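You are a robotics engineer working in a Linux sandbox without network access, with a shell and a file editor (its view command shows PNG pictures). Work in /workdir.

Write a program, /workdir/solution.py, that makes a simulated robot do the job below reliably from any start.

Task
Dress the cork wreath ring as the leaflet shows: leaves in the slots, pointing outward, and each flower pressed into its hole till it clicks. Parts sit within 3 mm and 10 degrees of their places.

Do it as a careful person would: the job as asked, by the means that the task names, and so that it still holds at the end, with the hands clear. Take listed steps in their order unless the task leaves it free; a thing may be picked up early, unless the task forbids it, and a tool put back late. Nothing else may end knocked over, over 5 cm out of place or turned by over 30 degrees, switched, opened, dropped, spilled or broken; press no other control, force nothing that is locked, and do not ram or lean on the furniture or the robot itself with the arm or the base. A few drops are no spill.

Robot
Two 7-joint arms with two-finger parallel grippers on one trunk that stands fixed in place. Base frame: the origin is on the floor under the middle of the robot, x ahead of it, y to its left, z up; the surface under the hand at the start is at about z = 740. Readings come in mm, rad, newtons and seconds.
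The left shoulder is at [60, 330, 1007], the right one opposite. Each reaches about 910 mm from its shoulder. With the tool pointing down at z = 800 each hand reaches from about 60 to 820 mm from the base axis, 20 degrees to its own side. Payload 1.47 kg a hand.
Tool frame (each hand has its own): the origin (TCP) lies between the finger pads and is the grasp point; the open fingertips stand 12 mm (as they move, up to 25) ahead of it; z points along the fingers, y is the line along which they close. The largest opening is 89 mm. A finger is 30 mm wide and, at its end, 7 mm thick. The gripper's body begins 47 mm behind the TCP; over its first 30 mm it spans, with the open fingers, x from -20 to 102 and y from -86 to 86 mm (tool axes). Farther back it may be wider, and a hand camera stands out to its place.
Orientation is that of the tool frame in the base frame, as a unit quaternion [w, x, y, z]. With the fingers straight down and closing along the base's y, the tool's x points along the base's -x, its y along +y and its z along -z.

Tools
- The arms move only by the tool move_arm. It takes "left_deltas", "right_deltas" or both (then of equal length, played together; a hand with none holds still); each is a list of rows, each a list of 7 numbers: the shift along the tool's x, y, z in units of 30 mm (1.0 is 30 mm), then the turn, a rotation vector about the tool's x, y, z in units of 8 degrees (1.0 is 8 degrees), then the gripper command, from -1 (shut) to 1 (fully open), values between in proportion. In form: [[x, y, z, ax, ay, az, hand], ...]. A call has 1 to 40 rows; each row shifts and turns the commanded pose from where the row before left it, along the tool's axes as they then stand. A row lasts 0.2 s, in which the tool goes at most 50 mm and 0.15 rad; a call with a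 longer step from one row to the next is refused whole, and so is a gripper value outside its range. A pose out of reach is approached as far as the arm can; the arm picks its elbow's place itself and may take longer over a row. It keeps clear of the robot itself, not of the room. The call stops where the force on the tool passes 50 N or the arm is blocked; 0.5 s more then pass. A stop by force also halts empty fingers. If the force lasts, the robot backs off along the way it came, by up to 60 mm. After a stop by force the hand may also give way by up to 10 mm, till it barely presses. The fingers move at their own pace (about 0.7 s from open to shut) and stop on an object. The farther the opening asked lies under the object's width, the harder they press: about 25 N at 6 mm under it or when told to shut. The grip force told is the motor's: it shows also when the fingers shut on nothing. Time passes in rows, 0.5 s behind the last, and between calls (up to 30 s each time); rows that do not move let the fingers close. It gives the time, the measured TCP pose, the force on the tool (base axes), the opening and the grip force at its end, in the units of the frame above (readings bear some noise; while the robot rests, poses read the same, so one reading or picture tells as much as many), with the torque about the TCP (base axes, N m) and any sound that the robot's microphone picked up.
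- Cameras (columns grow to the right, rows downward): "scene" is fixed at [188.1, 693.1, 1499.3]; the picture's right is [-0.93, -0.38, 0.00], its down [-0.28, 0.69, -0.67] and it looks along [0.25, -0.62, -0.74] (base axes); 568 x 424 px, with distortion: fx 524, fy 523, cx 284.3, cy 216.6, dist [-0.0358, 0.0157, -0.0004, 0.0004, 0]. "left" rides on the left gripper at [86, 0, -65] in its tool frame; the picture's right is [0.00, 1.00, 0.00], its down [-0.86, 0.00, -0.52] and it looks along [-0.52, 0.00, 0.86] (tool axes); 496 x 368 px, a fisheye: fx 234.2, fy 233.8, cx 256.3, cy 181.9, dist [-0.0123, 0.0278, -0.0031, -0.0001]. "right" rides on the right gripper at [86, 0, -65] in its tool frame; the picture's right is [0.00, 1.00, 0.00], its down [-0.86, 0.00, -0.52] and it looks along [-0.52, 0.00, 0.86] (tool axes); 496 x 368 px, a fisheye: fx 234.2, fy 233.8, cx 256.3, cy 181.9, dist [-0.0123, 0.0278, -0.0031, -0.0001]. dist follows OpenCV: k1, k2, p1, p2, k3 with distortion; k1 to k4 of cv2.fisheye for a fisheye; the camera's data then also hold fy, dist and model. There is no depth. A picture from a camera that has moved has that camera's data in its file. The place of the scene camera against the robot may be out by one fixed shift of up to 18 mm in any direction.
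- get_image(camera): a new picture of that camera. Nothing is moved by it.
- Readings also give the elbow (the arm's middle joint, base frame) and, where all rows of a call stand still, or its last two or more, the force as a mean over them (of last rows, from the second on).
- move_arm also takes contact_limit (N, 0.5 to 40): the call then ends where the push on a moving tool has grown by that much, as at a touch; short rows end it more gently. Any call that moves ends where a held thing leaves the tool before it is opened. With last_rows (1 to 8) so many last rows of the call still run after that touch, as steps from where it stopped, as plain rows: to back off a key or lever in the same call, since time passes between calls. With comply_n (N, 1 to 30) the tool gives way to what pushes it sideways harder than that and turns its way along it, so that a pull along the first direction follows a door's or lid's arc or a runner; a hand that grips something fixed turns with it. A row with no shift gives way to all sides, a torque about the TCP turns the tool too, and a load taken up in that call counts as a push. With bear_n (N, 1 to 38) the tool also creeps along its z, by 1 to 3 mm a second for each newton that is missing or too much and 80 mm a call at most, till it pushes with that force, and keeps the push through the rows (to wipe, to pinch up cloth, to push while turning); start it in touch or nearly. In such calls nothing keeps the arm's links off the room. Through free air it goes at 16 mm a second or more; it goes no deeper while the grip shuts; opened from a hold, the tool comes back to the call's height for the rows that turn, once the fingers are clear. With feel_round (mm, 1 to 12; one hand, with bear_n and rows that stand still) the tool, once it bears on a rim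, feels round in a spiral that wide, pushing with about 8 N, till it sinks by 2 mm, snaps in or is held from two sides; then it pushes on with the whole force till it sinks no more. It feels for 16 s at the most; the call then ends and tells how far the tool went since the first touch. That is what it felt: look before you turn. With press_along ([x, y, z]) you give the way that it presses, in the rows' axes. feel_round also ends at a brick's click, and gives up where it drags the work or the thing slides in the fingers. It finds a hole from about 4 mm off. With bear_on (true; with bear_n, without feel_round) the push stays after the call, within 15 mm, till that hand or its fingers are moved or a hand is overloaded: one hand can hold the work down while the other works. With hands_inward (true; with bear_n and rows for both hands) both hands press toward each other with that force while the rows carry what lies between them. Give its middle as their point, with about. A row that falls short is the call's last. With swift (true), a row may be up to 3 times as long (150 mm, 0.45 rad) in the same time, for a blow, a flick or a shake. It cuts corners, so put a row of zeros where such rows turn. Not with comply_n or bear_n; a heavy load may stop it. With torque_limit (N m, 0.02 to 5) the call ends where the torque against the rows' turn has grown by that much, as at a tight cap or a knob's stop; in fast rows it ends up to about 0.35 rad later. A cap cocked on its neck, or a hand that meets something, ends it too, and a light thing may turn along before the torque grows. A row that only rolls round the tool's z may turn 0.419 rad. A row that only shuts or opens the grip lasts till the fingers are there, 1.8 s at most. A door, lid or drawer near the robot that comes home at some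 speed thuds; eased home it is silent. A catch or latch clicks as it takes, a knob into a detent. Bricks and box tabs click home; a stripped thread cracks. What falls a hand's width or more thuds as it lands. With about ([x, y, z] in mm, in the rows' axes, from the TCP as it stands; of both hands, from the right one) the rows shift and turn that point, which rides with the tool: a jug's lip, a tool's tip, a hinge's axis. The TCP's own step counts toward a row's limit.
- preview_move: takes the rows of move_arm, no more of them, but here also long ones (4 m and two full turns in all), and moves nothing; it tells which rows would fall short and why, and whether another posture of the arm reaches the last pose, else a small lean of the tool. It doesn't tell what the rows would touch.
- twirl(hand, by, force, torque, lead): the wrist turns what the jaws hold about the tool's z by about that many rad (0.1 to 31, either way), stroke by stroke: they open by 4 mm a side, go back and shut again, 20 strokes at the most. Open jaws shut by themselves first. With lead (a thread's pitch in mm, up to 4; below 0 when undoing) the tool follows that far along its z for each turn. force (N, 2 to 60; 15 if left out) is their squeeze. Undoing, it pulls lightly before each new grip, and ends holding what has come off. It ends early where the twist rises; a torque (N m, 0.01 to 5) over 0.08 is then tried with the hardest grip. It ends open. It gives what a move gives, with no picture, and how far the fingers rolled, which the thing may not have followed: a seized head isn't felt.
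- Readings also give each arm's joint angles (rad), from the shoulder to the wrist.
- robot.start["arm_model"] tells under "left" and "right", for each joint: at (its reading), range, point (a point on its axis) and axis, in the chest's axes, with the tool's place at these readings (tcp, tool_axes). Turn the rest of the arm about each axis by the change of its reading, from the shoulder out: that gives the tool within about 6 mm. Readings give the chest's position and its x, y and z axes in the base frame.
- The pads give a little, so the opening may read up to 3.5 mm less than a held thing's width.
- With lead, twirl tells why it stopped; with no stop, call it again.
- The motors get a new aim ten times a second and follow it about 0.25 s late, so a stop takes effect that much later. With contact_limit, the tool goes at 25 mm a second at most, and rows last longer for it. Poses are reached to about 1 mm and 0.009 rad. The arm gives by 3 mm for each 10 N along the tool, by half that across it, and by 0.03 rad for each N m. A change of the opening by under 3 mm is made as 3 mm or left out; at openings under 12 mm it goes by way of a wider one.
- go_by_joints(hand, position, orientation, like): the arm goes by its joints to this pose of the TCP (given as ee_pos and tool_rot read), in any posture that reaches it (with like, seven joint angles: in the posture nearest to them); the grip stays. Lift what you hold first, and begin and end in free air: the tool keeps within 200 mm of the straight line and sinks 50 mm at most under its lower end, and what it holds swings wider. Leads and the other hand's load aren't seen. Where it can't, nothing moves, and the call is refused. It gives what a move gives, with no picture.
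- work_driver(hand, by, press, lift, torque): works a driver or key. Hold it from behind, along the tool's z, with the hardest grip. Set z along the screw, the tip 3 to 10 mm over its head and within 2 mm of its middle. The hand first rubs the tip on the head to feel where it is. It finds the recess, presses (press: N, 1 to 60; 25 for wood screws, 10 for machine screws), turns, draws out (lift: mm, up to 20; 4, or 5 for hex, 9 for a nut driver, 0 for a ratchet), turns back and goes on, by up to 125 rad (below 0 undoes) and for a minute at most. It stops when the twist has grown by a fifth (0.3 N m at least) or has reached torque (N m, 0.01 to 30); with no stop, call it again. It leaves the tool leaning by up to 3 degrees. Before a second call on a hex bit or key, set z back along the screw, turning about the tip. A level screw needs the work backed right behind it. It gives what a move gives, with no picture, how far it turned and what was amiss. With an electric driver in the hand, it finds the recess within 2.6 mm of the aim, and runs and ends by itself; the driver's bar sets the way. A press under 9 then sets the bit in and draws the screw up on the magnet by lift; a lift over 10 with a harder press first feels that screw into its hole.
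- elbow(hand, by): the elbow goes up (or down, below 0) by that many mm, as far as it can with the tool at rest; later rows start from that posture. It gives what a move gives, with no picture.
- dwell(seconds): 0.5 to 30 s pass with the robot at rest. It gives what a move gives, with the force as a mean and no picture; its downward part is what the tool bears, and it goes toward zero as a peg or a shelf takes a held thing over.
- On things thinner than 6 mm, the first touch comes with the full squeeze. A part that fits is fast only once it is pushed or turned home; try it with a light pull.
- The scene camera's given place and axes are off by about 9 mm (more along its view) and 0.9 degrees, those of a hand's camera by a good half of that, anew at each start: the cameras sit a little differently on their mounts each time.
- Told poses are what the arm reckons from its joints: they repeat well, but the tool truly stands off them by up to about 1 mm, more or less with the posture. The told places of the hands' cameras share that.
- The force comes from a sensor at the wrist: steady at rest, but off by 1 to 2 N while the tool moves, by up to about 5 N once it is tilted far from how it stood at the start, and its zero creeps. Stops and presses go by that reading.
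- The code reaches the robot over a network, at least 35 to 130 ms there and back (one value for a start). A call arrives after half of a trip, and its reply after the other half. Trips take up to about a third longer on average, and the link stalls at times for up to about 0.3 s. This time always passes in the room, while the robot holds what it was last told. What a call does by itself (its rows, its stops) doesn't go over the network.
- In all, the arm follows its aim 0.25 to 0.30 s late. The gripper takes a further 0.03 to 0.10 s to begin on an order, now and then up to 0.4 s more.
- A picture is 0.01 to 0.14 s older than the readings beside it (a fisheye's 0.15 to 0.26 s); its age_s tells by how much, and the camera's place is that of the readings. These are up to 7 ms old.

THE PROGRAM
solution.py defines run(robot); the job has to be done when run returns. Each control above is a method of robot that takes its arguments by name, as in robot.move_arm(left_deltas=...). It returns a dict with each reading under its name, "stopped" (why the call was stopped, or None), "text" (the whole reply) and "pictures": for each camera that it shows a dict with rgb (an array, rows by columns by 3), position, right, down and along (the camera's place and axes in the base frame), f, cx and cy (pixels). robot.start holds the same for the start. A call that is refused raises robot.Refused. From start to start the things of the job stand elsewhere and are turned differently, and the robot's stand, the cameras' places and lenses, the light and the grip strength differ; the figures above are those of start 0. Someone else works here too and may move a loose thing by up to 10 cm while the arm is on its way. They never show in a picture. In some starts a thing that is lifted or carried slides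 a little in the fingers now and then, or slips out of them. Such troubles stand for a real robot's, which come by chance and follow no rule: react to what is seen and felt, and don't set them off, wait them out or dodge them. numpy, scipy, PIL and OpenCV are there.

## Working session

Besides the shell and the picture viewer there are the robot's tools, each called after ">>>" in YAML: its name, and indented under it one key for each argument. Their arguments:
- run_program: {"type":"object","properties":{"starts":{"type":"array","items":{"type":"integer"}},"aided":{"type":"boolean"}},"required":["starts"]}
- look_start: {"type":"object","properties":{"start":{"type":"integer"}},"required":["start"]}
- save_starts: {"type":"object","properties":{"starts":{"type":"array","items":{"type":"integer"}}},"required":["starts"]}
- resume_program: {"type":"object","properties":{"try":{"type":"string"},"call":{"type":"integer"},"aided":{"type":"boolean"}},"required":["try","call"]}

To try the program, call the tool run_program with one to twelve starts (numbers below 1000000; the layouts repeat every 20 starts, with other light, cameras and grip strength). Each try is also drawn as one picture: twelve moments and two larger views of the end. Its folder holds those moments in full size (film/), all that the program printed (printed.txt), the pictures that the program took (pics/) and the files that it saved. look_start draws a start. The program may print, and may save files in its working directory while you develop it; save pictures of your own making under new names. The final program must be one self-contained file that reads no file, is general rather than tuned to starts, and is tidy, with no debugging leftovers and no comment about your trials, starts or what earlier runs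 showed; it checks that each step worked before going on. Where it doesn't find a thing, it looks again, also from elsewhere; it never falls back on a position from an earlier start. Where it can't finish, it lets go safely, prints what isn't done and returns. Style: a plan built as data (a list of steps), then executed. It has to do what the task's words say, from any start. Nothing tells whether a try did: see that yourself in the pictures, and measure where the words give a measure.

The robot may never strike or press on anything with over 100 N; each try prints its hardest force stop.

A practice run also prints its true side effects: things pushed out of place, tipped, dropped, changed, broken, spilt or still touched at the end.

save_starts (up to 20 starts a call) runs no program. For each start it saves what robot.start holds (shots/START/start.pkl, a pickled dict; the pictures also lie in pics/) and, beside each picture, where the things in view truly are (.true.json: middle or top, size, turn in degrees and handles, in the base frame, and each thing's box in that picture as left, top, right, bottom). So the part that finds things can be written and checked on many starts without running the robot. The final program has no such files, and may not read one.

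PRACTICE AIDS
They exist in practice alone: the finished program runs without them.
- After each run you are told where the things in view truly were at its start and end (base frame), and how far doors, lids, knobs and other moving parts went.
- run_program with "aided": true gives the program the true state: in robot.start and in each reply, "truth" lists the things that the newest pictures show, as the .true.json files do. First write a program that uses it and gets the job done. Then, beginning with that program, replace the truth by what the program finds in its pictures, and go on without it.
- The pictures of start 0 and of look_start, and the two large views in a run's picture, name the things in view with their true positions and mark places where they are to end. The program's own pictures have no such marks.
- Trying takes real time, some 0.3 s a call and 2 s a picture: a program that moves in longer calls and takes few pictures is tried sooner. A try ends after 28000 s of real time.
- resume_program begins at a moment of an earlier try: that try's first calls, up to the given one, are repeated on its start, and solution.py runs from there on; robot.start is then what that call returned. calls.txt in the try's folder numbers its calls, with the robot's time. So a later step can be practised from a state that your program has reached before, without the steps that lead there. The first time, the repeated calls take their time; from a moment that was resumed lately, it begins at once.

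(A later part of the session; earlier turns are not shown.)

```bash
cd /workdir && ls && wc -l src/*.py && cat build.py
```

```text
__pycache__
build.py
cal0.py
close.pkl
fits.pkl
kin.py
lens.pkl
lib0.py
lv.py
meas.py
mont.py
off.py
pics
runs
shots
show.py
sol.py
solution.py
src
start0
t1.py
t10.py
t11.py
t12.py
t13.py
t14.py
t15.py
t16.py
t2.py
t3.py
t4.py
t5.py
t6.py
t7.py
t8.py
t9.py
tail1.py
truth.py
v
vis0.py
  148 src/a_base.py
  274 src/b_view.py
  192 src/c_parts.py
  150 src/d_arm.py
  145 src/e_site.py
  161 src/f_job.py
  357 src/g_job.py
   26 src/z_dev.py
 1453 total
import glob,sys
src=''.join(open(f).read() for f in sorted(glob.glob('/workdir/src/[a-y]_*.py')))
open('/workdir/sol.py','w').write(src+"\ndef note(*a): print(*a)\n")
open('/workdir/solution.py','w').write(src+open('/workdir/src/z_dev.py').read()+(open(sys.argv[1]).read() if len(sys.argv)>1 else ''))
```

```bash
cd /workdir && cat src/a_base.py src/b_view.py
```

```text
"""Dress the cork wreath: leaves into its slots, then roses, poppies and dahlias into its holes.

Lengths are in mm and angles in degrees; a pose is a 4 x 4 matrix in the base frame.
"""
import re
from collections import namedtuple
from dataclasses import dataclass
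from functools import lru_cache
from itertools import product

import cv2
import numpy as np
from numpy.linalg import inv, norm
from scipy.optimize import least_squares
from scipy.spatial.transform import Rotation

# ---------------------------------------------------------------- the things

TABLE, BOARD_TOP, RING_TOP = 740.0, 758.0, 764.0
BOARD_HALVES = ((124.0, 111.5), (111.0, 111.0))
RING_INNER, RING_OUTER, HOLE_RADIUS, SLOT_RADIUS = 67.0, 128.0, 96.3, 114.4

# Places on the ring: radius, and angle anticlockwise from the bow.
PLACES = {f'slot {k + 1}': (SLOT_RADIUS, 54 + 36 * k) for k in range(8)}
PLACES.update({f'hole {k}': (HOLE_RADIUS, 36 * k) for k in range(1, 10)})

# The leaflet: its steps in order, and where each kind of part goes.
LEAFLET = (('leaf', [f'slot {k}' for k in range(1, 9)]),
           ('rose', ['hole 1', 'hole 5', 'hole 9']),
           ('poppy', ['hole 2', 'hole 4', 'hole 7']),
           ('dahlia', ['hole 3', 'hole 6', 'hole 8']))


class Trouble(Exception):
    """A step did not work out."""


# ---------------------------------------------------------------- geometry

def shift(x=0.0, y=0.0, z=0.0):
    pose = np.eye(4)
    pose[:3, 3] = x, y, z
    return pose


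def turn(x=0.0, y=0.0, z=0.0):
    """The pose that turns by a rotation vector."""
    pose = np.eye(4)
    pose[:3, :3] = cv2.Rodrigues(np.radians([x, y, z]))[0]
    return pose


def nudge(six):
    return shift(*six[:3]) @ turn(*six[3:6])


def rotation_vector(pose):
    return np.degrees(Rotation.from_matrix(pose[:3, :3]).as_rotvec())


def place(pose, points):
    return np.asarray(points, float) @ pose[:3, :3].T + pose[:3, 3]


def heading(vector):
    return np.degrees(np.arctan2(vector[1], vector[0]))


def tilt(pose):
    return np.degrees(np.arccos(np.clip(pose[2, 2], -1, 1)))


def wrap(angle):
    return (angle + 180) % 360 - 180


def compass(angles):
    angles = np.radians(angles)
    return np.stack([np.cos(angles), np.sin(angles)], -1)


def tool_pose(point, yaw, pitch=0.0):
    """Fingers down, the camera facing yaw; a positive pitch raises the camera."""
    return shift(*point) @ turn(z=yaw) @ turn(y=180 + pitch)


def tool_angles(pose):
    """A tool's turn, split into a lean (about x and y) and the yaw that its camera faces before that."""
    axis = np.cross((0, 0, -1), pose[:3, 2])
    lean = axis * (180 - tilt(pose)) / (norm(axis) + 1e-12)
    return np.array([*lean[:2], heading(-(turn(*-lean) @ pose)[:, 0])])


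def box(xs, ys, zs, step=1000.0):
    """A lattice of points that fills a box."""
    axes = [np.linspace(a, b, 2 + int(abs(b - a) / step)) for a, b in (xs, ys, zs)]
    return np.array(list(product(*axes)))


def lathe(*profile):
    """Points on a body of revolution, from (radius, height) pairs."""
    circle = compass(np.arange(0, 360, 20))
    return np.vstack([np.c_[r * circle, np.full(len(circle), z)] for r, z in profile])


def blade(*sections):
    """Points on a stretch of blade, from (x, half width, height) triples."""
    return np.array([p for x, w, z in sections for p in ((x, 0, z - w / 10), (x, w, z), (x, -w, z))])


# A part's origin lies where it meets the ring, z up; a leaf points along its x.
# pieces: convex pieces of its outline; size: its radius round its middle; peg: the tip that
# goes into the ring; hold: the point that the fingers take; width: their opening then.
Shape = namedtuple('Shape', 'pieces middle size peg hold width')


def flower(*head):
    stalk = [lathe((5.5, 0), (9, 6)), lathe((1, -14), (2, -12.5), (2, 0))]
    return Shape([lathe(*head)] + stalk, (0, 0, 21), 24, (0, 0, -14), (0, 0, 23), 44)


SHAPES = {
    'leaf': Shape([lathe((6.9, 0), (6.9, 11.4), (4, 15.3)), box((0, 13.5), (-3, 3), (0, 4)),
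                   blade((6, 4, 4.7), (13, 10, 7.3), (21, 13.5, 9.2), (29, 14.4, 10.2)),
                   blade((29, 14.4, 10.2), (38, 13.3, 10.1), (48, 8.9, 8.2), (57.6, 0.5, 4.4))],
                  (25, 0, 8), 34, (0, 0, -13), (0, 0, 8), 14),
    'rose': flower((10, 6.8), (16.3, 8.6), (20.1, 12.4), (22.2, 17.8), (23.6, 29.8), (14.6, 34)),
    'poppy': flower((11, 7), (17.2, 8.7), (21.2, 14), (22.8, 23), (24, 32), (20, 35)),
    'dahlia': flower((10, 6.6), (21.1, 10.2), (22, 20.4), (19.4, 26.9), (13.9, 33.7), (7.6, 37.5)),
}


def fingertip(opening):
    """How far the fingertips stand ahead of the TCP."""
    return np.interp(opening, (0, 13, 30, 46, 55, 70, 89), (24.6, 25.5, 25.1, 23.6, 22.3, 19, 12.7))


def finger_pieces(opening, step=1000.0):
    tip, half = fingertip(opening), opening / 2
    one = [box((-15.5, 15.5), (half, half + 7), (tip - 10, tip), step),
           box((-15.5, 15.5), (half, half + 13.5), (tip - 41, tip - 10), step),
           np.vstack([box((-15, 15), (half - 2, half + 21), (tip - 52, tip - 38), 2 * step),
                      box((-15, 15), (half + 10, half + 52), (-60, tip - 67), 2 * step)])]
    return one + [piece * (1, -1, 1) for piece in one]


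HAND_BODY = np.vstack([box((-27, 27), (-55, 55), (-90, -47), 14), box((-58, -30), (-17, 17), (-122, -80), 14),
                       box((60, 112), (-15, 15), (-100, -50), 14), box((-50, 50), (-55, 55), (-300, -130), 40)])


# ---------------------------------------------------------------- pictures

PLAIN, HIDDEN = 0, 9
LABELS = {'leaf': 1, 'rose': 2, 'poppy': 3, 'dahlia': 4, 'bow': 5}
CELL = 2.5
GRID = np.stack(np.meshgrid(np.arange(150, 950, CELL), np.arange(-800, 800, CELL), indexing='ij'), -1)


def disc(radius):
    size = 2 * max(1, int(round(radius))) + 1
    return cv2.getStructuringElement(cv2.MORPH_ELLIPSE, (size, size))


def grow(mask, radius):
    return cv2.dilate(mask.astype(np.uint8), disc(radius)) > 0


def shrink(mask, radius):
    return ~grow(~mask, radius)


def blur(image, sigma):
    return cv2.GaussianBlur(image.astype(np.float32), (0, 0), sigma)


def wood_colour(rgb):
    pixels = rgb[:320:4, ::4].reshape(-1, 3).astype(np.float32)
    r, g, b = pixels.T
    woody = (r > 0.95 * g) & (g > 1.1 * b) & (b > 0.25 * r) & (g > 20)
    return np.median(pixels[woody] if woody.any() else pixels, 0) + 1e-3


class View:
    """A hand camera's picture. Colours are scaled so that wood is a grey of about 1."""

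    def __init__(self, picture, tool, opening, lens):
        axes = np.array([picture['right'], picture['down'], picture['along']], float).T
        u, _, vt = np.linalg.svd(axes)
        self.told = shift(*picture['position'])
        self.told[:3, :3] = u @ vt
        self.told_focal = np.array([picture['f'], picture['fy']])
        self.centre = np.array([picture['cx'], picture['cy']])
        self.bend = np.r_[picture['dist'][3::-1], 1]
        self.rgb, self.tool, self.opening = picture['rgb'], tool, opening
        self.wood = wood_colour(self.rgb)
        self.adjust(lens)
        self.labels = self.classify()

    def adjust(self, lens):
        """Apply a calibration: shift, turn and relative change of focal length."""
        self.pose = self.told @ nudge(lens)
        self.eye, self.focal = self.pose[:3, 3], self.told_focal * (1 + lens[6])

    def pixels(self, points):
        local = (np.asarray(points, float) - self.eye) @ self.pose[:3, :3]
        across = np.hypot(local[..., 0], local[..., 1]) + 1e-9
        angle = np.arctan2(across, local[..., 2])
        scale = angle * np.polyval(self.bend, angle ** 2) / across
        return local[..., :2] * scale[..., None] * self.focal + self.centre

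    def rays(self, pixels):
        flat = (np.asarray(pixels, float) - self.centre) / self.focal
        angle = radius = norm(flat, axis=-1) + 1e-9
        for _ in range(6):
            angle = radius / np.polyval(self.bend, angle ** 2)
        local = np.concatenate([flat * (np.sin(angle) / radius)[..., None], np.cos(angle)[..., None]], -1)
        return local @ self.pose[:3, :3].T

    def on_level(self, pixels, z):
        rays = self.rays(pixels)
        return self.eye + rays * ((z - self.eye[2]) / rays[..., 2:])

    def colours(self):
        return self.rgb.astype(np.float32) / self.wood

    def classify(self):
        r, g, b = cv2.split(blur(self.colours(), 0.6))
        labels = np.full(r.shape, PLAIN, np.uint8)
        bluish = (b >= 1.5 * r) & (g < 0.55 * b - 0.04)
        labels[(b < 0.5 * g - 0.06) & (g > 0.5 * r)] = LABELS['poppy']
        labels[(g > 1.35 * r + 0.03) & (g > 1.35 * b + 0.03)] = LABELS['leaf']
        labels[(b < 1.5 * r) & (b > g) & (g < 0.45 * r - 0.03)] = LABELS['rose']
        labels[bluish & (g < 0.8 * r)] = LABELS['dahlia']
        labels[bluish & (g > 1.2 * r)] = LABELS['bow']
        hidden = self.draw(self.tool, finger_pieces(self.opening))
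        rows, columns = np.indices(hidden.shape)
        hidden |= (rows >= 328) | (np.hypot(columns - self.centre[0], rows - self.centre[1]) > 1.06 * self.focal[0])
        labels[grow(hidden, 1)] = HIDDEN
        return labels

    def draw(self, pose, pieces):
        """The pixels that convex pieces cover."""
        mask = np.zeros(self.rgb.shape[:2], np.uint8)
        for piece in pieces:
            corners = np.round(8 * self.pixels(place(pose, piece))).astype(np.int32)
            cv2.fillConvexPoly(mask, cv2.convexHull(corners), 1, shift=3)
        return mask > 0

    def labels_at(self, points):
        return np.pad(self.labels, 1, constant_values=HIDDEN)[tuple(
            np.clip(np.round(self.pixels(points)[:, ::-1]).astype(int) + 1, 0, np.add(self.labels.shape, 1)).T)]

    def ignore(self, pose, pieces):
        self.labels[grow(self.draw(pose, pieces), 2)] = HIDDEN

    def from_above(self, image, z, grid=GRID):
        """The image laid onto a level, and which of the grid's cells the camera sees."""
        at = self.pixels(np.dstack([grid, np.full(grid.shape[:2], z)])).astype(np.float32)
        seen = cv2.remap((self.labels != HIDDEN).astype(np.float32), at, None, cv2.INTER_LINEAR) > 0.99
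        return cv2.remap(image.astype(np.float32), at, None, cv2.INTER_LINEAR), seen


def trust(view):
    """How much a view counts in each cell: the nearer, the more."""
    return (1 + (norm(GRID - view.eye[:2], axis=-1) / 400) ** 2) ** -3


def share(views, select, z):
    """For each cell of a level, the share of the views in which it shows what select picks."""
    hits, looks = np.zeros((2,) + GRID.shape[:2], np.float32)
    for view in views:
        image, seen = view.from_above(select(view), z)
        hits += image * seen * trust(view)
        looks += seen * trust(view)
    return hits / np.maximum(looks, 0.05)


def cell(points):
    index = np.round((np.asarray(points)[..., :2] - GRID[0, 0]) / CELL).astype(int)
    return np.clip(index[..., 0], 0, GRID.shape[0] - 1), np.clip(index[..., 1], 0, GRID.shape[1] - 1)


def peaks(score, least, spacing, most=12):
    """The places where a score map is highest, best first."""
    score, found = score.copy(), []
    while len(found) < most and score.max() > least:
        found.append(GRID[np.unravel_index(score.argmax(), score.shape)])
        score[norm(GRID - found[-1], axis=-1) < spacing] = 0
    return found


# ---------------------------------------------------------------- ring and boards

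def edge_field(views, z):
    """Unit vectors that point from dark to bright wherever a level shows an edge."""
    total, looks = np.zeros(GRID.shape, np.float32), np.zeros(GRID.shape[:2], np.float32)
    for view in views:
        light, seen = view.from_above(np.log(view.colours()[..., 0] + 0.1), z)
        slope = np.dstack(np.gradient(blur(light, 0.8)))
        weight = shrink(seen, 2) * trust(view)
        total += slope / (norm(slope, axis=-1, keepdims=True) + 0.02) * weight[..., None]
        looks += weight
    return total / np.maximum(looks, 0.05)[..., None]


def match_outline(field, points, inward):
    """For each cell, how well a bright thing with this outline fits there (1 at best)."""
    half = int(np.abs(points).max() / CELL) + 2
    kernel = np.zeros((2 * half + 1, 2 * half + 1, 2), np.float32)
    np.add.at(kernel, tuple(np.round(points / CELL).astype(int).T + half), inward / len(points))
    return sum(cv2.filter2D(field[..., k], -1, kernel[..., k], borderType=cv2.BORDER_CONSTANT) for k in (0, 1))


Board = namedtuple('Board', 'pose half')


def find_boards(views):
    """The two boards that the parts come on, as far as they are to be seen."""
    field, steps, boards = edge_field(views, BOARD_TOP), np.linspace(-1, 1, 60), []
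    for half, side in zip(BOARD_HALVES, (1, -1)):
        sides = [((s, t, 0), (-s, 0, 0)) for s in (-1, 1) for t in steps]
        sides += [((t, s, 0), (0, -s, 0)) for s in (-1, 1) for t in steps]
        points, inward = np.array(sides).transpose(1, 0, 2)
        best, best_yaw = np.zeros((2,) + GRID.shape[:2])
        for yaw in np.arange(-30, 31, 1.5):
            score = match_outline(field, *(place(turn(z=yaw), p)[:, :2] for p in (points * (*half, 0), inward)))
            best_yaw[score > best] = yaw
            best = np.maximum(best, score)
        for at in peaks(best * (side * GRID[..., 1] > 0), 0.3, 0, 1):
            boards.append(Board(shift(*at, BOARD_TOP) @ turn(z=best_yaw[cell(at)]), half))
            note('board', at, best_yaw[cell(at)], best[cell(at)])
    return boards


def find_ring(views):
    """The ring's rough pose, x toward the bow, or None."""
    out = compass(np.arange(0, 360, 2))
    score = match_outline(edge_field(views, RING_TOP), np.vstack([RING_INNER * out, RING_OUTER * out]),
                          np.vstack([out, -out]))
    blue = share(views, lambda view: view.labels == LABELS['bow'], RING_TOP + 5)
    for centre in peaks(score, 0.3, 100, 2):
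        offsets = GRID - centre
        weights = blue * (abs(norm(offsets, axis=-1) - HOLE_RADIUS) < 28)
        along = np.array([weights[norm(offsets - HOLE_RADIUS * way, axis=-1) < 35].sum() for way in out[::5]])
        if along.max() * CELL ** 2 > 60:
            weights = weights * (norm(offsets - HOLE_RADIUS * out[::5][along.argmax()], axis=-1) < 45)
            return shift(*centre, RING_TOP) @ turn(z=heading(np.tensordot(weights, offsets, 2)))
    return None


def seat(ring, name):
    """The pose of a part that sits in its place."""
    radius, angle = PLACES[name]
    return ring @ turn(z=angle) @ shift(radius)


MARKS = np.array([seat(np.eye(4), name)[:3, 3] for name in PLACES])


def dark_marks(view, ring):
    """The middles of the open holes and slots on and near the ring."""
    span = np.arange(-150, 150, 0.5)
    grid = ring[:2, 3] + np.stack(np.meshgrid(span, span, indexing='ij'), -1)
    light, seen = view.from_above(view.colours()[..., 0], RING_TOP, grid)
    plain = view.from_above(shrink(view.labels != PLAIN, 1), RING_TOP, grid)[0] < 0.5
    light = blur(light, 1.0)
    cork = blur(cv2.morphologyEx(blur(light, 1.5), cv2.MORPH_CLOSE, disc(11)), 2)
    dark = 1 - light / (cork + 1e-3)
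    count, blobs, stats, _ = cv2.connectedComponentsWithStats(((dark > 0.42) & (cork > 0.25)).astype(np.uint8))
    found = []
    for k, (left, top, wide, high, area) in enumerate(stats[1:], 1):
        if 16 < area < 330 and max(wide, high) < 32 and min(left, top) > 4:
            patch = np.s_[top - 4:top + high + 4, left - 4:left + wide + 4]
            blob = grow(blobs[patch] == k, 2)
            weights = np.clip(dark[patch] - 0.3, 0, 0.35) * blob
            if dark[patch][blob].max() > 0.55 and (seen[patch] & plain[patch])[grow(blob, 2)].all():
                found.append([*np.tensordot(weights, grid[patch], 2) / weights.sum(), RING_TOP])
    return np.reshape(found, (-1, 3))


def match_marks(marks, ring, gate):
    """Refine the ring's pose on its marks. Gives the pose and {index of place: its mark}."""
    pairs = {}
    for reach in (gate, gate / 2, gate / 3) if len(marks) else ():
        gaps = norm(place(ring, MARKS)[:, None] - marks, axis=-1)
        pairs = {k: marks[row.argmin()] for k, row in enumerate(gaps) if row.min() < reach}
        if not pairs:
            break

        def misfit(move):
            errors = place(ring @ shift(*move[:2]) @ turn(z=move[2]), MARKS[list(pairs)]) - list(pairs.values())
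            return np.r_[errors[:, :2].ravel(), 0.02 * move[:2], 0.1 * move[2]]

        move = least_squares(misfit, np.zeros(3), loss='soft_l1', f_scale=0.5).x
        ring = ring @ shift(*move[:2]) @ turn(z=move[2])
    return ring, pairs


def match_leaves(view, ring, names):
    """Refine the ring's pose on the leaves that sit in the named slots."""
    if len(names) < 3:
        return ring
    blades = np.vstack([place(seat(np.eye(4), name), box((16, 44), (-7, 7), (9, 9), 7)) for name in names])
    green = blur(view.labels == LABELS['leaf'], 2.5)
    poses = [ring @ shift(x, y) @ turn(z=yaw) for x, y, yaw in box((-4, 4), (-4, 4), (-15, 15), 1.01)]
    at = view.pixels([place(pose, blades) for pose in poses]).astype(np.float32)
    return poses[cv2.remap(green, at, None, cv2.INTER_LINEAR).sum(1).argmax()]


def calibrate(sightings, ring):
    """Fit a camera's mount and the ring's pose to (view, indices of places, pixels) triples."""
    spread = np.array([5, 5, 8, 0.7, 0.7, 0.7, 0.01])

    def misfit(x):
        marks, errors = place(ring @ shift(*x[7:9]) @ turn(z=x[9]), MARKS), [0.3 * x[:7] / spread]
        for view, indices, pixels in sightings:
            view.adjust(x[:7])
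            errors.append((view.pixels(marks[indices]) - pixels).ravel())
        return np.concatenate(errors)

    x = least_squares(misfit, np.zeros(10), loss='soft_l1', f_scale=0.5, x_scale=np.r_[spread, 5, 5, 2]).x
    return x[:7], ring @ shift(*x[7:9]) @ turn(z=x[9]), np.median(abs(misfit(x)[7:]))
```

```bash
cd /workdir && cat src/c_parts.py src/d_arm.py
```

```text
# ---------------------------------------------------------------- leaves and flowers

WAYS = compass(np.arange(0, 360, 6))
Part = namedtuple('Part', 'kind pose quality')


def crossings(field, valid):
    """Sub-pixel (column, row) points where a field changes its sign."""
    found = []
    for step in ((0, 1), (1, 0)):
        here, there = np.s_[:field.shape[0] - step[0], :field.shape[1] - step[1]], np.s_[step[0]:, step[1]:]
        change = (field[here] * field[there] < 0) & valid[here] & valid[there]
        fraction = field[here][change] / (field[here] - field[there])[change]
        found.append(np.argwhere(change) + fraction[:, None] * step)
    return np.vstack(found)[:, ::-1]


def local_colour(colours, mask):
    return blur(colours * mask[..., None], 1.5) / (blur(mask, 1.5)[..., None] + 1e-6)


class Outline:
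    """What one picture shows of a part, drawn on the plane through it that faces the camera."""

    def __init__(self, view, kind, middle):
        self.eye, self.depth = view.eye, norm(middle - view.eye)
        ahead = (middle - view.eye) / self.depth
        right = np.cross(view.pose[:3, 1], ahead)
        right /= norm(right)
        self.axes = np.c_[right, np.cross(ahead, right), ahead]
        scale, reach = view.focal[0] / self.depth, SHAPES[kind].size + 16
        spot, half = view.pixels(middle).round().astype(int), int(1.2 * reach * scale)
        corner = np.clip(spot - half, 0, np.array(view.labels.shape[::-1]) - 8)
        far = np.maximum(spot + half, corner + 8)
        window = np.s_[corner[1]:far[1], corner[0]:far[0]]
        colours, labels = view.colours()[window], view.labels[window]

        own = labels == LABELS[kind]
        if kind == 'poppy':
            own = grow(shrink(own, 1), 1)
            own |= shrink(grow(own, 15 * scale), 15 * scale) & (blur(colours, 0.6)[..., 2] < 0.4)
        own = shrink(grow(own | (labels == LABELS['leaf']), 1), 1) & (labels != HIDDEN)
        other = grow(grow(shrink((labels != PLAIN) & ~own, 1), 1), 1) & ~own
        wood = ~own & ~other

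        core, ground = shrink(own, 1), shrink(wood, 1)
        inner, outer = local_colour(colours, core + 0.02 * own), local_colour(colours, ground)
        blend = ((colours - outer) * (inner - outer)).sum(-1) / (((inner - outer) ** 2).sum(-1) + 1e-6)
        blend = np.where(core, 1, np.where(shrink(wood, 2), 0, blend))
        edge = self.flatten(view.eye + view.rays(crossings(blend - 0.5, grow(ground, 3) & ~grow(other, 1)) + corner))
        edge = edge[norm(edge, axis=1) < reach]
        self.edge = edge[::1 + len(edge) // 110] @ WAYS.T

        every = max(1, int(round(1.4 * scale)))
        rows, columns = np.mgrid[:own.shape[0]:every, :own.shape[1]:every]
        spots = self.flatten(view.eye + view.rays(np.dstack([columns, rows]) + corner))
        near = norm(spots, axis=-1) < reach
        self.own, self.wood = spots[own[rows, columns] & near], spots[wood[rows, columns] & near]

    def flatten(self, points):
        local = (points - self.eye) @ self.axes
        return self.depth * local[..., :2] / local[..., 2:]

    def distance(self, pose, pieces, spots):
        """How far spots, given by their reach along WAYS, lie outside the posed pieces (below 0: inside)."""
        starts = np.cumsum([0] + [len(piece) for piece in pieces[:-1]])
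        bounds = np.maximum.reduceat(self.flatten(place(pose, np.vstack(pieces))) @ WAYS.T, starts)
        return (spots - bounds[:, None]).max(2).min(0)

    def overlap(self, pose, pieces):
        """Counts: the part's spots that are covered, those missed nearby, and wood that is covered."""
        outside = self.distance(pose, pieces, self.own @ WAYS.T)
        return np.array([(outside < 0.5).sum(), ((outside > 0.5) & (outside < 8)).sum(),
                         (self.distance(pose, pieces, self.wood @ WAYS.T) < -0.5).sum()])


def edge_errors(kind, pose, outlines, soft):
    """The edges' distances from a posed part, damped beyond soft."""
    errors = np.concatenate([o.distance(pose, SHAPES[kind].pieces, o.edge) for o in outlines])
    return np.sign(errors) * soft * np.sqrt(np.log1p((errors / soft) ** 2))


def fit_pose(kind, pose, outlines, spread):
    """Move a part's pose onto its outlines; the smaller a spread, the stiffer that axis of the part."""
    to_middle = shift(*SHAPES[kind].middle)
    before, after, x = pose @ to_middle, inv(to_middle), np.zeros(6)
    for soft in (2.0, 0.8):
        x = least_squares(lambda x: np.r_[edge_errors(kind, before @ nudge(x) @ after, outlines, soft), x / spread],
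                          x, method='lm', x_scale=[1, 1, 1, 3, 3, 3], ftol=2e-3, max_nfev=80).x
    return before @ nudge(x) @ after


def quality(kind, pose, outlines):
    """How well a pose explains the outlines, from 0 to 1."""
    covered, missed, wrong = sum(o.overlap(pose, SHAPES[kind].pieces) for o in outlines)
    return covered / (covered + missed + wrong + 1.0)


def triangulate(outlines):
    """The point behind the middles of the blobs."""
    matrix, vector = np.zeros((3, 3)), np.zeros(3)
    for o in outlines:
        centre = np.zeros(2)
        for reach in (32, 28, 28):
            near = o.own[norm(o.own - centre, axis=1) < reach]
            centre = near.mean(0) if len(near) else centre
        ray = o.axes @ np.r_[centre, o.depth]
        across = np.eye(3) - np.outer(ray, ray) / (ray @ ray)
        matrix += across + 1e-3 * np.eye(3)
        vector += across @ o.eye + 1e-3 * (o.eye + o.depth * o.axes[:, 2])
    return np.linalg.solve(matrix, vector)


# The ways in which a part can rest: its turn, how stiff that is, its origin's heights over the table,
# and how much better than the others it has to fit.
Rest = namedtuple('Rest', 'turn spread heights doubt', defaults=[0.0])
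LEAF_RESTS = [Rest(turn(y=9), (1, 30, 90), (13, 14, 18, 24, 31, 37)),
              Rest(turn(y=8) @ turn(x=180), (1, 30, 90), (16, 22, 28, 34, 40)),
              Rest(turn(x=72), (5, 5, 90), (11, 14, 22, 30, 36)),
              Rest(turn(x=-72), (5, 5, 90), (11, 14, 22, 30, 36))]
FLOWER_RESTS = [Rest(turn(), (0.2, 0.2, 0.2), (14, 18, 24, 28, 32)),
                Rest(turn(y=54), (60, 0.5, 0.2), (10, 28, 34)),
                Rest(turn(y=88), (60, 0.5, 0.2), (22, 40, 46), 0.01),
                Rest(turn(y=180), (0.2, 0.2, 0.2), (36, 54, 60), 0.04)]


def locate(kind, views, middle):
    """The part of this kind that the views show near a point, or None."""
    for _ in range(2):
        outlines = [o for o in (Outline(view, kind, middle) for view in views) if len(o.edge) > 12]
        if len(outlines) < 2:
            return None
        middle = triangulate(outlines)
    found = []
    for rest in LEAF_RESTS if kind == 'leaf' else FLOWER_RESTS:
        yaws = range(0, 360, 20) if max(rest.spread) > 1 else [0]
        guesses = [shift(*middle) @ turn(z=yaw) @ rest.turn @ inv(shift(*SHAPES[kind].middle)) for yaw in yaws]
        costs = np.array([norm(edge_errors(kind, pose, outlines, 3.0)) for pose in guesses])
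        dips = [k for k in costs.argsort() if costs[k] <= min(costs[k - 1], costs[(k + 1) % len(costs)])]
        for k in dips[:2]:
            pose = fit_pose(kind, guesses[k], outlines, np.r_[50, 50, 50, rest.spread])
            afloat = min(abs(pose[2, 3] - TABLE - height) for height in rest.heights)
            found.append(Part(kind, pose, quality(kind, pose, outlines) - 0.006 * max(0, afloat - 2) - rest.doubt))
    found.sort(key=lambda part: -part.quality)
    locate.found = found
    return found[0]


def dark_rim(kind):
    """The dark outline that a hand's camera sees next to a held part's peg: its centre, points, normals."""
    if kind == 'leaf':
        normals = np.c_[-compass([-60, -48, -36, -25, 25, 36, 48, 60]), np.zeros(8)]
        return np.array([-6.9, 0, 0]), 6.9 * normals, 1.1 * normals
    normals = compass([-90, -90, -90, -50, -20, 20, 50, 90, 90, 90]) @ [[-0.64, 0, -0.77], [0, 1, 0]]
    points = 2 * normals + np.outer([3, 1.5, 0, 0, 0, 0, 0, 0, 1.5, 3], (0, 0, 1)) + (0, 0, -12)
    return np.array([0, 0, -12.0]), points, 0.8 * normals


def measure_held(view, kind, pose):
    """Correct the pose of a part that is held about upright, its peg's height being taken as known."""
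    colours = blur(view.colours(), 0.5)

    def sample(points):
        return cv2.remap(colours, view.pixels(points).astype(np.float32), None, cv2.INTER_LINEAR)

    anchor, points, normals = dark_rim(kind)
    along, across = (12, 2) if kind == 'leaf' else (20, 7)
    shifts = np.stack(np.meshgrid(np.arange(-along, along, 0.15), np.arange(-across, across, 0.15), [0.0]), -1)
    shifts = place(turn(z=heading(pose[:, 0])), shifts.reshape(-1, 1, 3))
    outside, inside = (sample(place(pose, points + side * normals) + shifts) for side in (1, -1))
    step = outside[..., 0] - inside[..., 0]
    score = np.sort(step / (outside[..., 0] + inside[..., 0] + 0.05), 1)[:, :-2].mean(1)
    if kind != 'leaf':
        score *= inside[..., 1].mean(1) > 1.15 * inside[..., 0].mean(1)
    if score.max() < 0.2:
        return None
    near = norm(shifts - shifts[score.argmax()], axis=-1)[:, 0] < 1.5
    pose = shift(*shifts[(step.mean(1) * near).argmax(), 0]) @ pose

    if kind == 'leaf':
        yaws, rib = np.arange(-18, 18.1, 0.5), np.c_[np.arange(18, 48), np.zeros(30), np.full(30, 8.5)]
        left, middle, right = (sample(np.array([place(pose @ turn(z=yaw), rib + (0, y, 0)) for yaw in yaws]))[..., 1]
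                               for y in (1.8, 0, -1.8))
        darker = np.clip((np.minimum(left, right) - middle) / (middle + 0.1), 0, None).mean(1)
        pose = pose @ turn(z=yaws[(darker - 0.0005 * abs(yaws)).argmax()])

    outlines, leans = [Outline(view, kind, place(pose, SHAPES[kind].middle))], np.arange(-25, 26)
    poses = [pose @ shift(*anchor) @ turn(y=lean) @ shift(*-anchor) for lean in leans]
    scores = [np.exp(-edge_errors(kind, leaning, outlines, 100) ** 2 / 2).sum() for leaning in poses]
    return poses[np.argmax((np.array(scores) + 3) / (1 + (leans / 20) ** 2))]


# ---------------------------------------------------------------- an arm

CARRY_HEIGHT = 870.0


class Arm:
    def __init__(self, robot, side):
        self.robot, self.side, self.sign = robot, side, 1 if side == 'left' else -1
        start = robot.start
        self.shoulder = start['chest position'] + start['arm_model'][side]['point'][0] @ np.array(start['chest axes'])
        self.lens, self.clicked = np.zeros(7), False
        self.read(start)
        self.aim, self.asked = self.pose, self.opening
        self.load = None  # the kind of part that it holds, and that part's pose in the hand

    def read(self, reply):
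        self.pose = shift(*reply[f'{self.side}_ee_pos'])
        self.pose[:3, :3] = Rotation.from_quat(np.roll(reply[f'{self.side}_tool_rot'], -1)).as_matrix()
        self.opening, self.joints = reply[f'{self.side}_opening'], reply[f'{self.side}_joint angles']
        self.clicked |= bool(re.search('heard.*(snap|click)', reply['text']))
        self.force, self.reply = np.array(reply[f'{self.side}_force']), reply

    # -- where it gets to

    def bearing(self, point):
        return heading(np.asarray(point)[:2] - self.shoulder[:2])

    def twist(self, pose):
        """The hand's yaw against the arm. The wrist's last joint ends at 0 and at 360."""
        return (tool_angles(pose)[2] - self.bearing(pose[:3, 3])) % 360

    def stretch(self, pose):
        """How far the wrist is from the shoulder."""
        shoulder = (self.shoulder - pose[:3, 3]) @ pose[:3, :3]
        return np.hypot(np.hypot(*shoulder[:2]) - 76, shoulder[2] + 247)

    def reaches(self, pose):
        column = norm(place(pose, ((0, 0, 0), (100, 0, -75), (0, 0, -200)))[:, :2] - self.shoulder[:2], axis=1)
        return 185 < self.stretch(pose) < 634 and column.min() > 130

    def works_at(self, pose):
        return self.reaches(pose) and self.reaches(shift(z=CARRY_HEIGHT - pose[2, 3]) @ pose)

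    def strain(self, pose):
        stretch = self.stretch(pose)
        return abs(self.twist(pose) - 180) / 200 + max(0, 250 - stretch, stretch - 590) / 30

    def hovering(self, point, twist, pitch=0.0):
        """A pose with the TCP at a point, or as near to it as the arm reaches with ease."""
        point = np.array(point, float)
        way = np.r_[compass(self.bearing(point)), 0] * (1 if norm((point - self.shoulder)[:2]) > 400 else -1)
        poses = (tool_pose(point - back * way, self.bearing(point) + twist, pitch) for back in range(0, 900, 10))
        return next(pose for pose in poses if self.reaches(pose) and self.stretch(pose) > 230)

    # -- moving

    def way(self, start, goal, step):
        """The poses after start on a straight line to goal, turning the way round that the wrist allows."""
        first, last = tool_angles(start), tool_angles(goal)
        wrist = self.bearing(start[:3, 3]) + 180 + self.sign * np.degrees(self.joints[6])
        first[2] = wrist + wrap(first[2] - wrist)
        last[2] = first[2] + wrap(last[2] - first[2])
        if abs(last[2] - first[2]) > 30:
            last[2] = self.bearing(goal[:3, 3]) + self.twist(goal)
        swing = norm((last - first)[:2]) + abs(last - first)[2]
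        count = int(np.ceil(max(norm(goal[:3, 3] - start[:3, 3]) / step, swing / 8.3, 1)))
        shares = np.linspace(0, 1, count + 1)[1:, None]
        return [shift(*point) @ turn(x, y) @ tool_pose((0, 0, 0), yaw) for point, (x, y, yaw) in
                zip(start[:3, 3] + shares * (goal - start)[:3, 3], first + shares * (last - first))]

    def follow(self, poses, **options):
        """Pass through the poses, a row each. Gives the reason if the robot stopped early."""
        for k in range(0, len(poses), 40):
            rows = []
            for pose in poses[k:k + 40]:
                step, self.aim = inv(self.aim) @ pose, pose
                rows.append([*(step[:3, 3] / 30), *(rotation_vector(step) / 8), min(1, self.asked / 44.5 - 1)])
            self.read(self.robot.move_arm(**{f'{self.side}_deltas': np.array(rows).tolist()}, **options))
            if self.reply['stopped']:
                self.aim = self.pose
                return self.reply['stopped']
        # The arm stands a little off its aim at random, so one reading corrects the aim only in part.
        error = inv(self.aim) @ self.pose
        weight = 0.35 if norm(error[:3, 3]) < 1.3 else 1.0
        self.aim = self.aim @ nudge(weight * np.r_[error[:3, 3], rotation_vector(error)])
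        return None

    def move(self, goal, step=45.0):
        """Go straight through free air and come to rest."""
        stopped = self.follow(self.way(self.aim, goal, step) + [goal] * 2)
        if stopped or norm(self.pose[:3, 3] - goal[:3, 3]) > 12:
            raise Trouble(f'the {self.side} arm did not get through: {stopped}')

    def feel(self, goal, limit, step):
        """Go slowly toward goal till the push grows by limit. Tells whether it did."""
        return self.follow(self.way(self.aim, goal, step) + [goal] * 2, contact_limit=limit) is not None

    def lift(self, by, step=20.0):
        self.move(shift(z=by) @ self.aim, step)

    def swing(self, goal):
        """Go by the joints into the posture with the elbow up, where it stays off the wall."""
        bearing, twist = self.bearing(goal[:3, 3]), np.clip(self.twist(goal) - 180, -170, 170)
        like = np.radians([-self.sign * bearing, 0, 0, 115, 0, 70, self.sign * twist]).tolist()
        orientation = np.roll(Rotation.from_matrix(goal[:3, :3]).as_quat(), 1).tolist()
        try:
            reply = self.robot.go_by_joints(hand=self.side, position=goal[:3, 3].tolist(), orientation=orientation,
                                            like=like)
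        except self.robot.Refused as refusal:
            note('REFUSED', str(refusal), goal[:3, 3], tool_angles(goal))
            return self.move(goal)
        self.read(reply)
        self.aim = self.pose if reply['stopped'] else goal
        if reply['stopped']:
            raise Trouble(f'the {self.side} arm did not get through: {reply["stopped"]}')

    def travel(self, goal):
        """Go up, across and down."""
        if norm(goal[:2, 3] - self.aim[:2, 3]) > 30 or norm(rotation_vector(inv(self.aim) @ goal)) > 20:
            if self.aim[2, 3] < CARRY_HEIGHT - 5:
                self.lift(CARRY_HEIGHT - self.aim[2, 3], 45)
            self.swing(shift(z=max(0, CARRY_HEIGHT - goal[2, 3])) @ goal)
        self.move(goal)

    def lower(self, goal):
        """Feel the way down to a pose."""
        if self.feel(goal, 4, 4) and self.pose[2, 3] - goal[2, 3] > 3:
            raise Trouble(f'the {self.side} hand met something on the way down')

    def park(self, beside):
        """Wait well to the side of this y."""
        self.travel(self.hovering((340, self.sign * max(340, self.sign * beside + 450), 1000), 180))

    # -- fingers and camera

    def set_fingers(self, opening):
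        self.asked = max(opening, 0)
        self.follow([self.aim])

    def holds(self, width):
        return abs(self.opening - width) < min(3.5, 0.6 * width)

    def look(self):
        return View(self.robot.get_image(camera=self.side)['pictures'][self.side], self.pose, self.opening, self.lens)

    def look_from(self, pose):
        self.travel(pose)
        return self.look()
```

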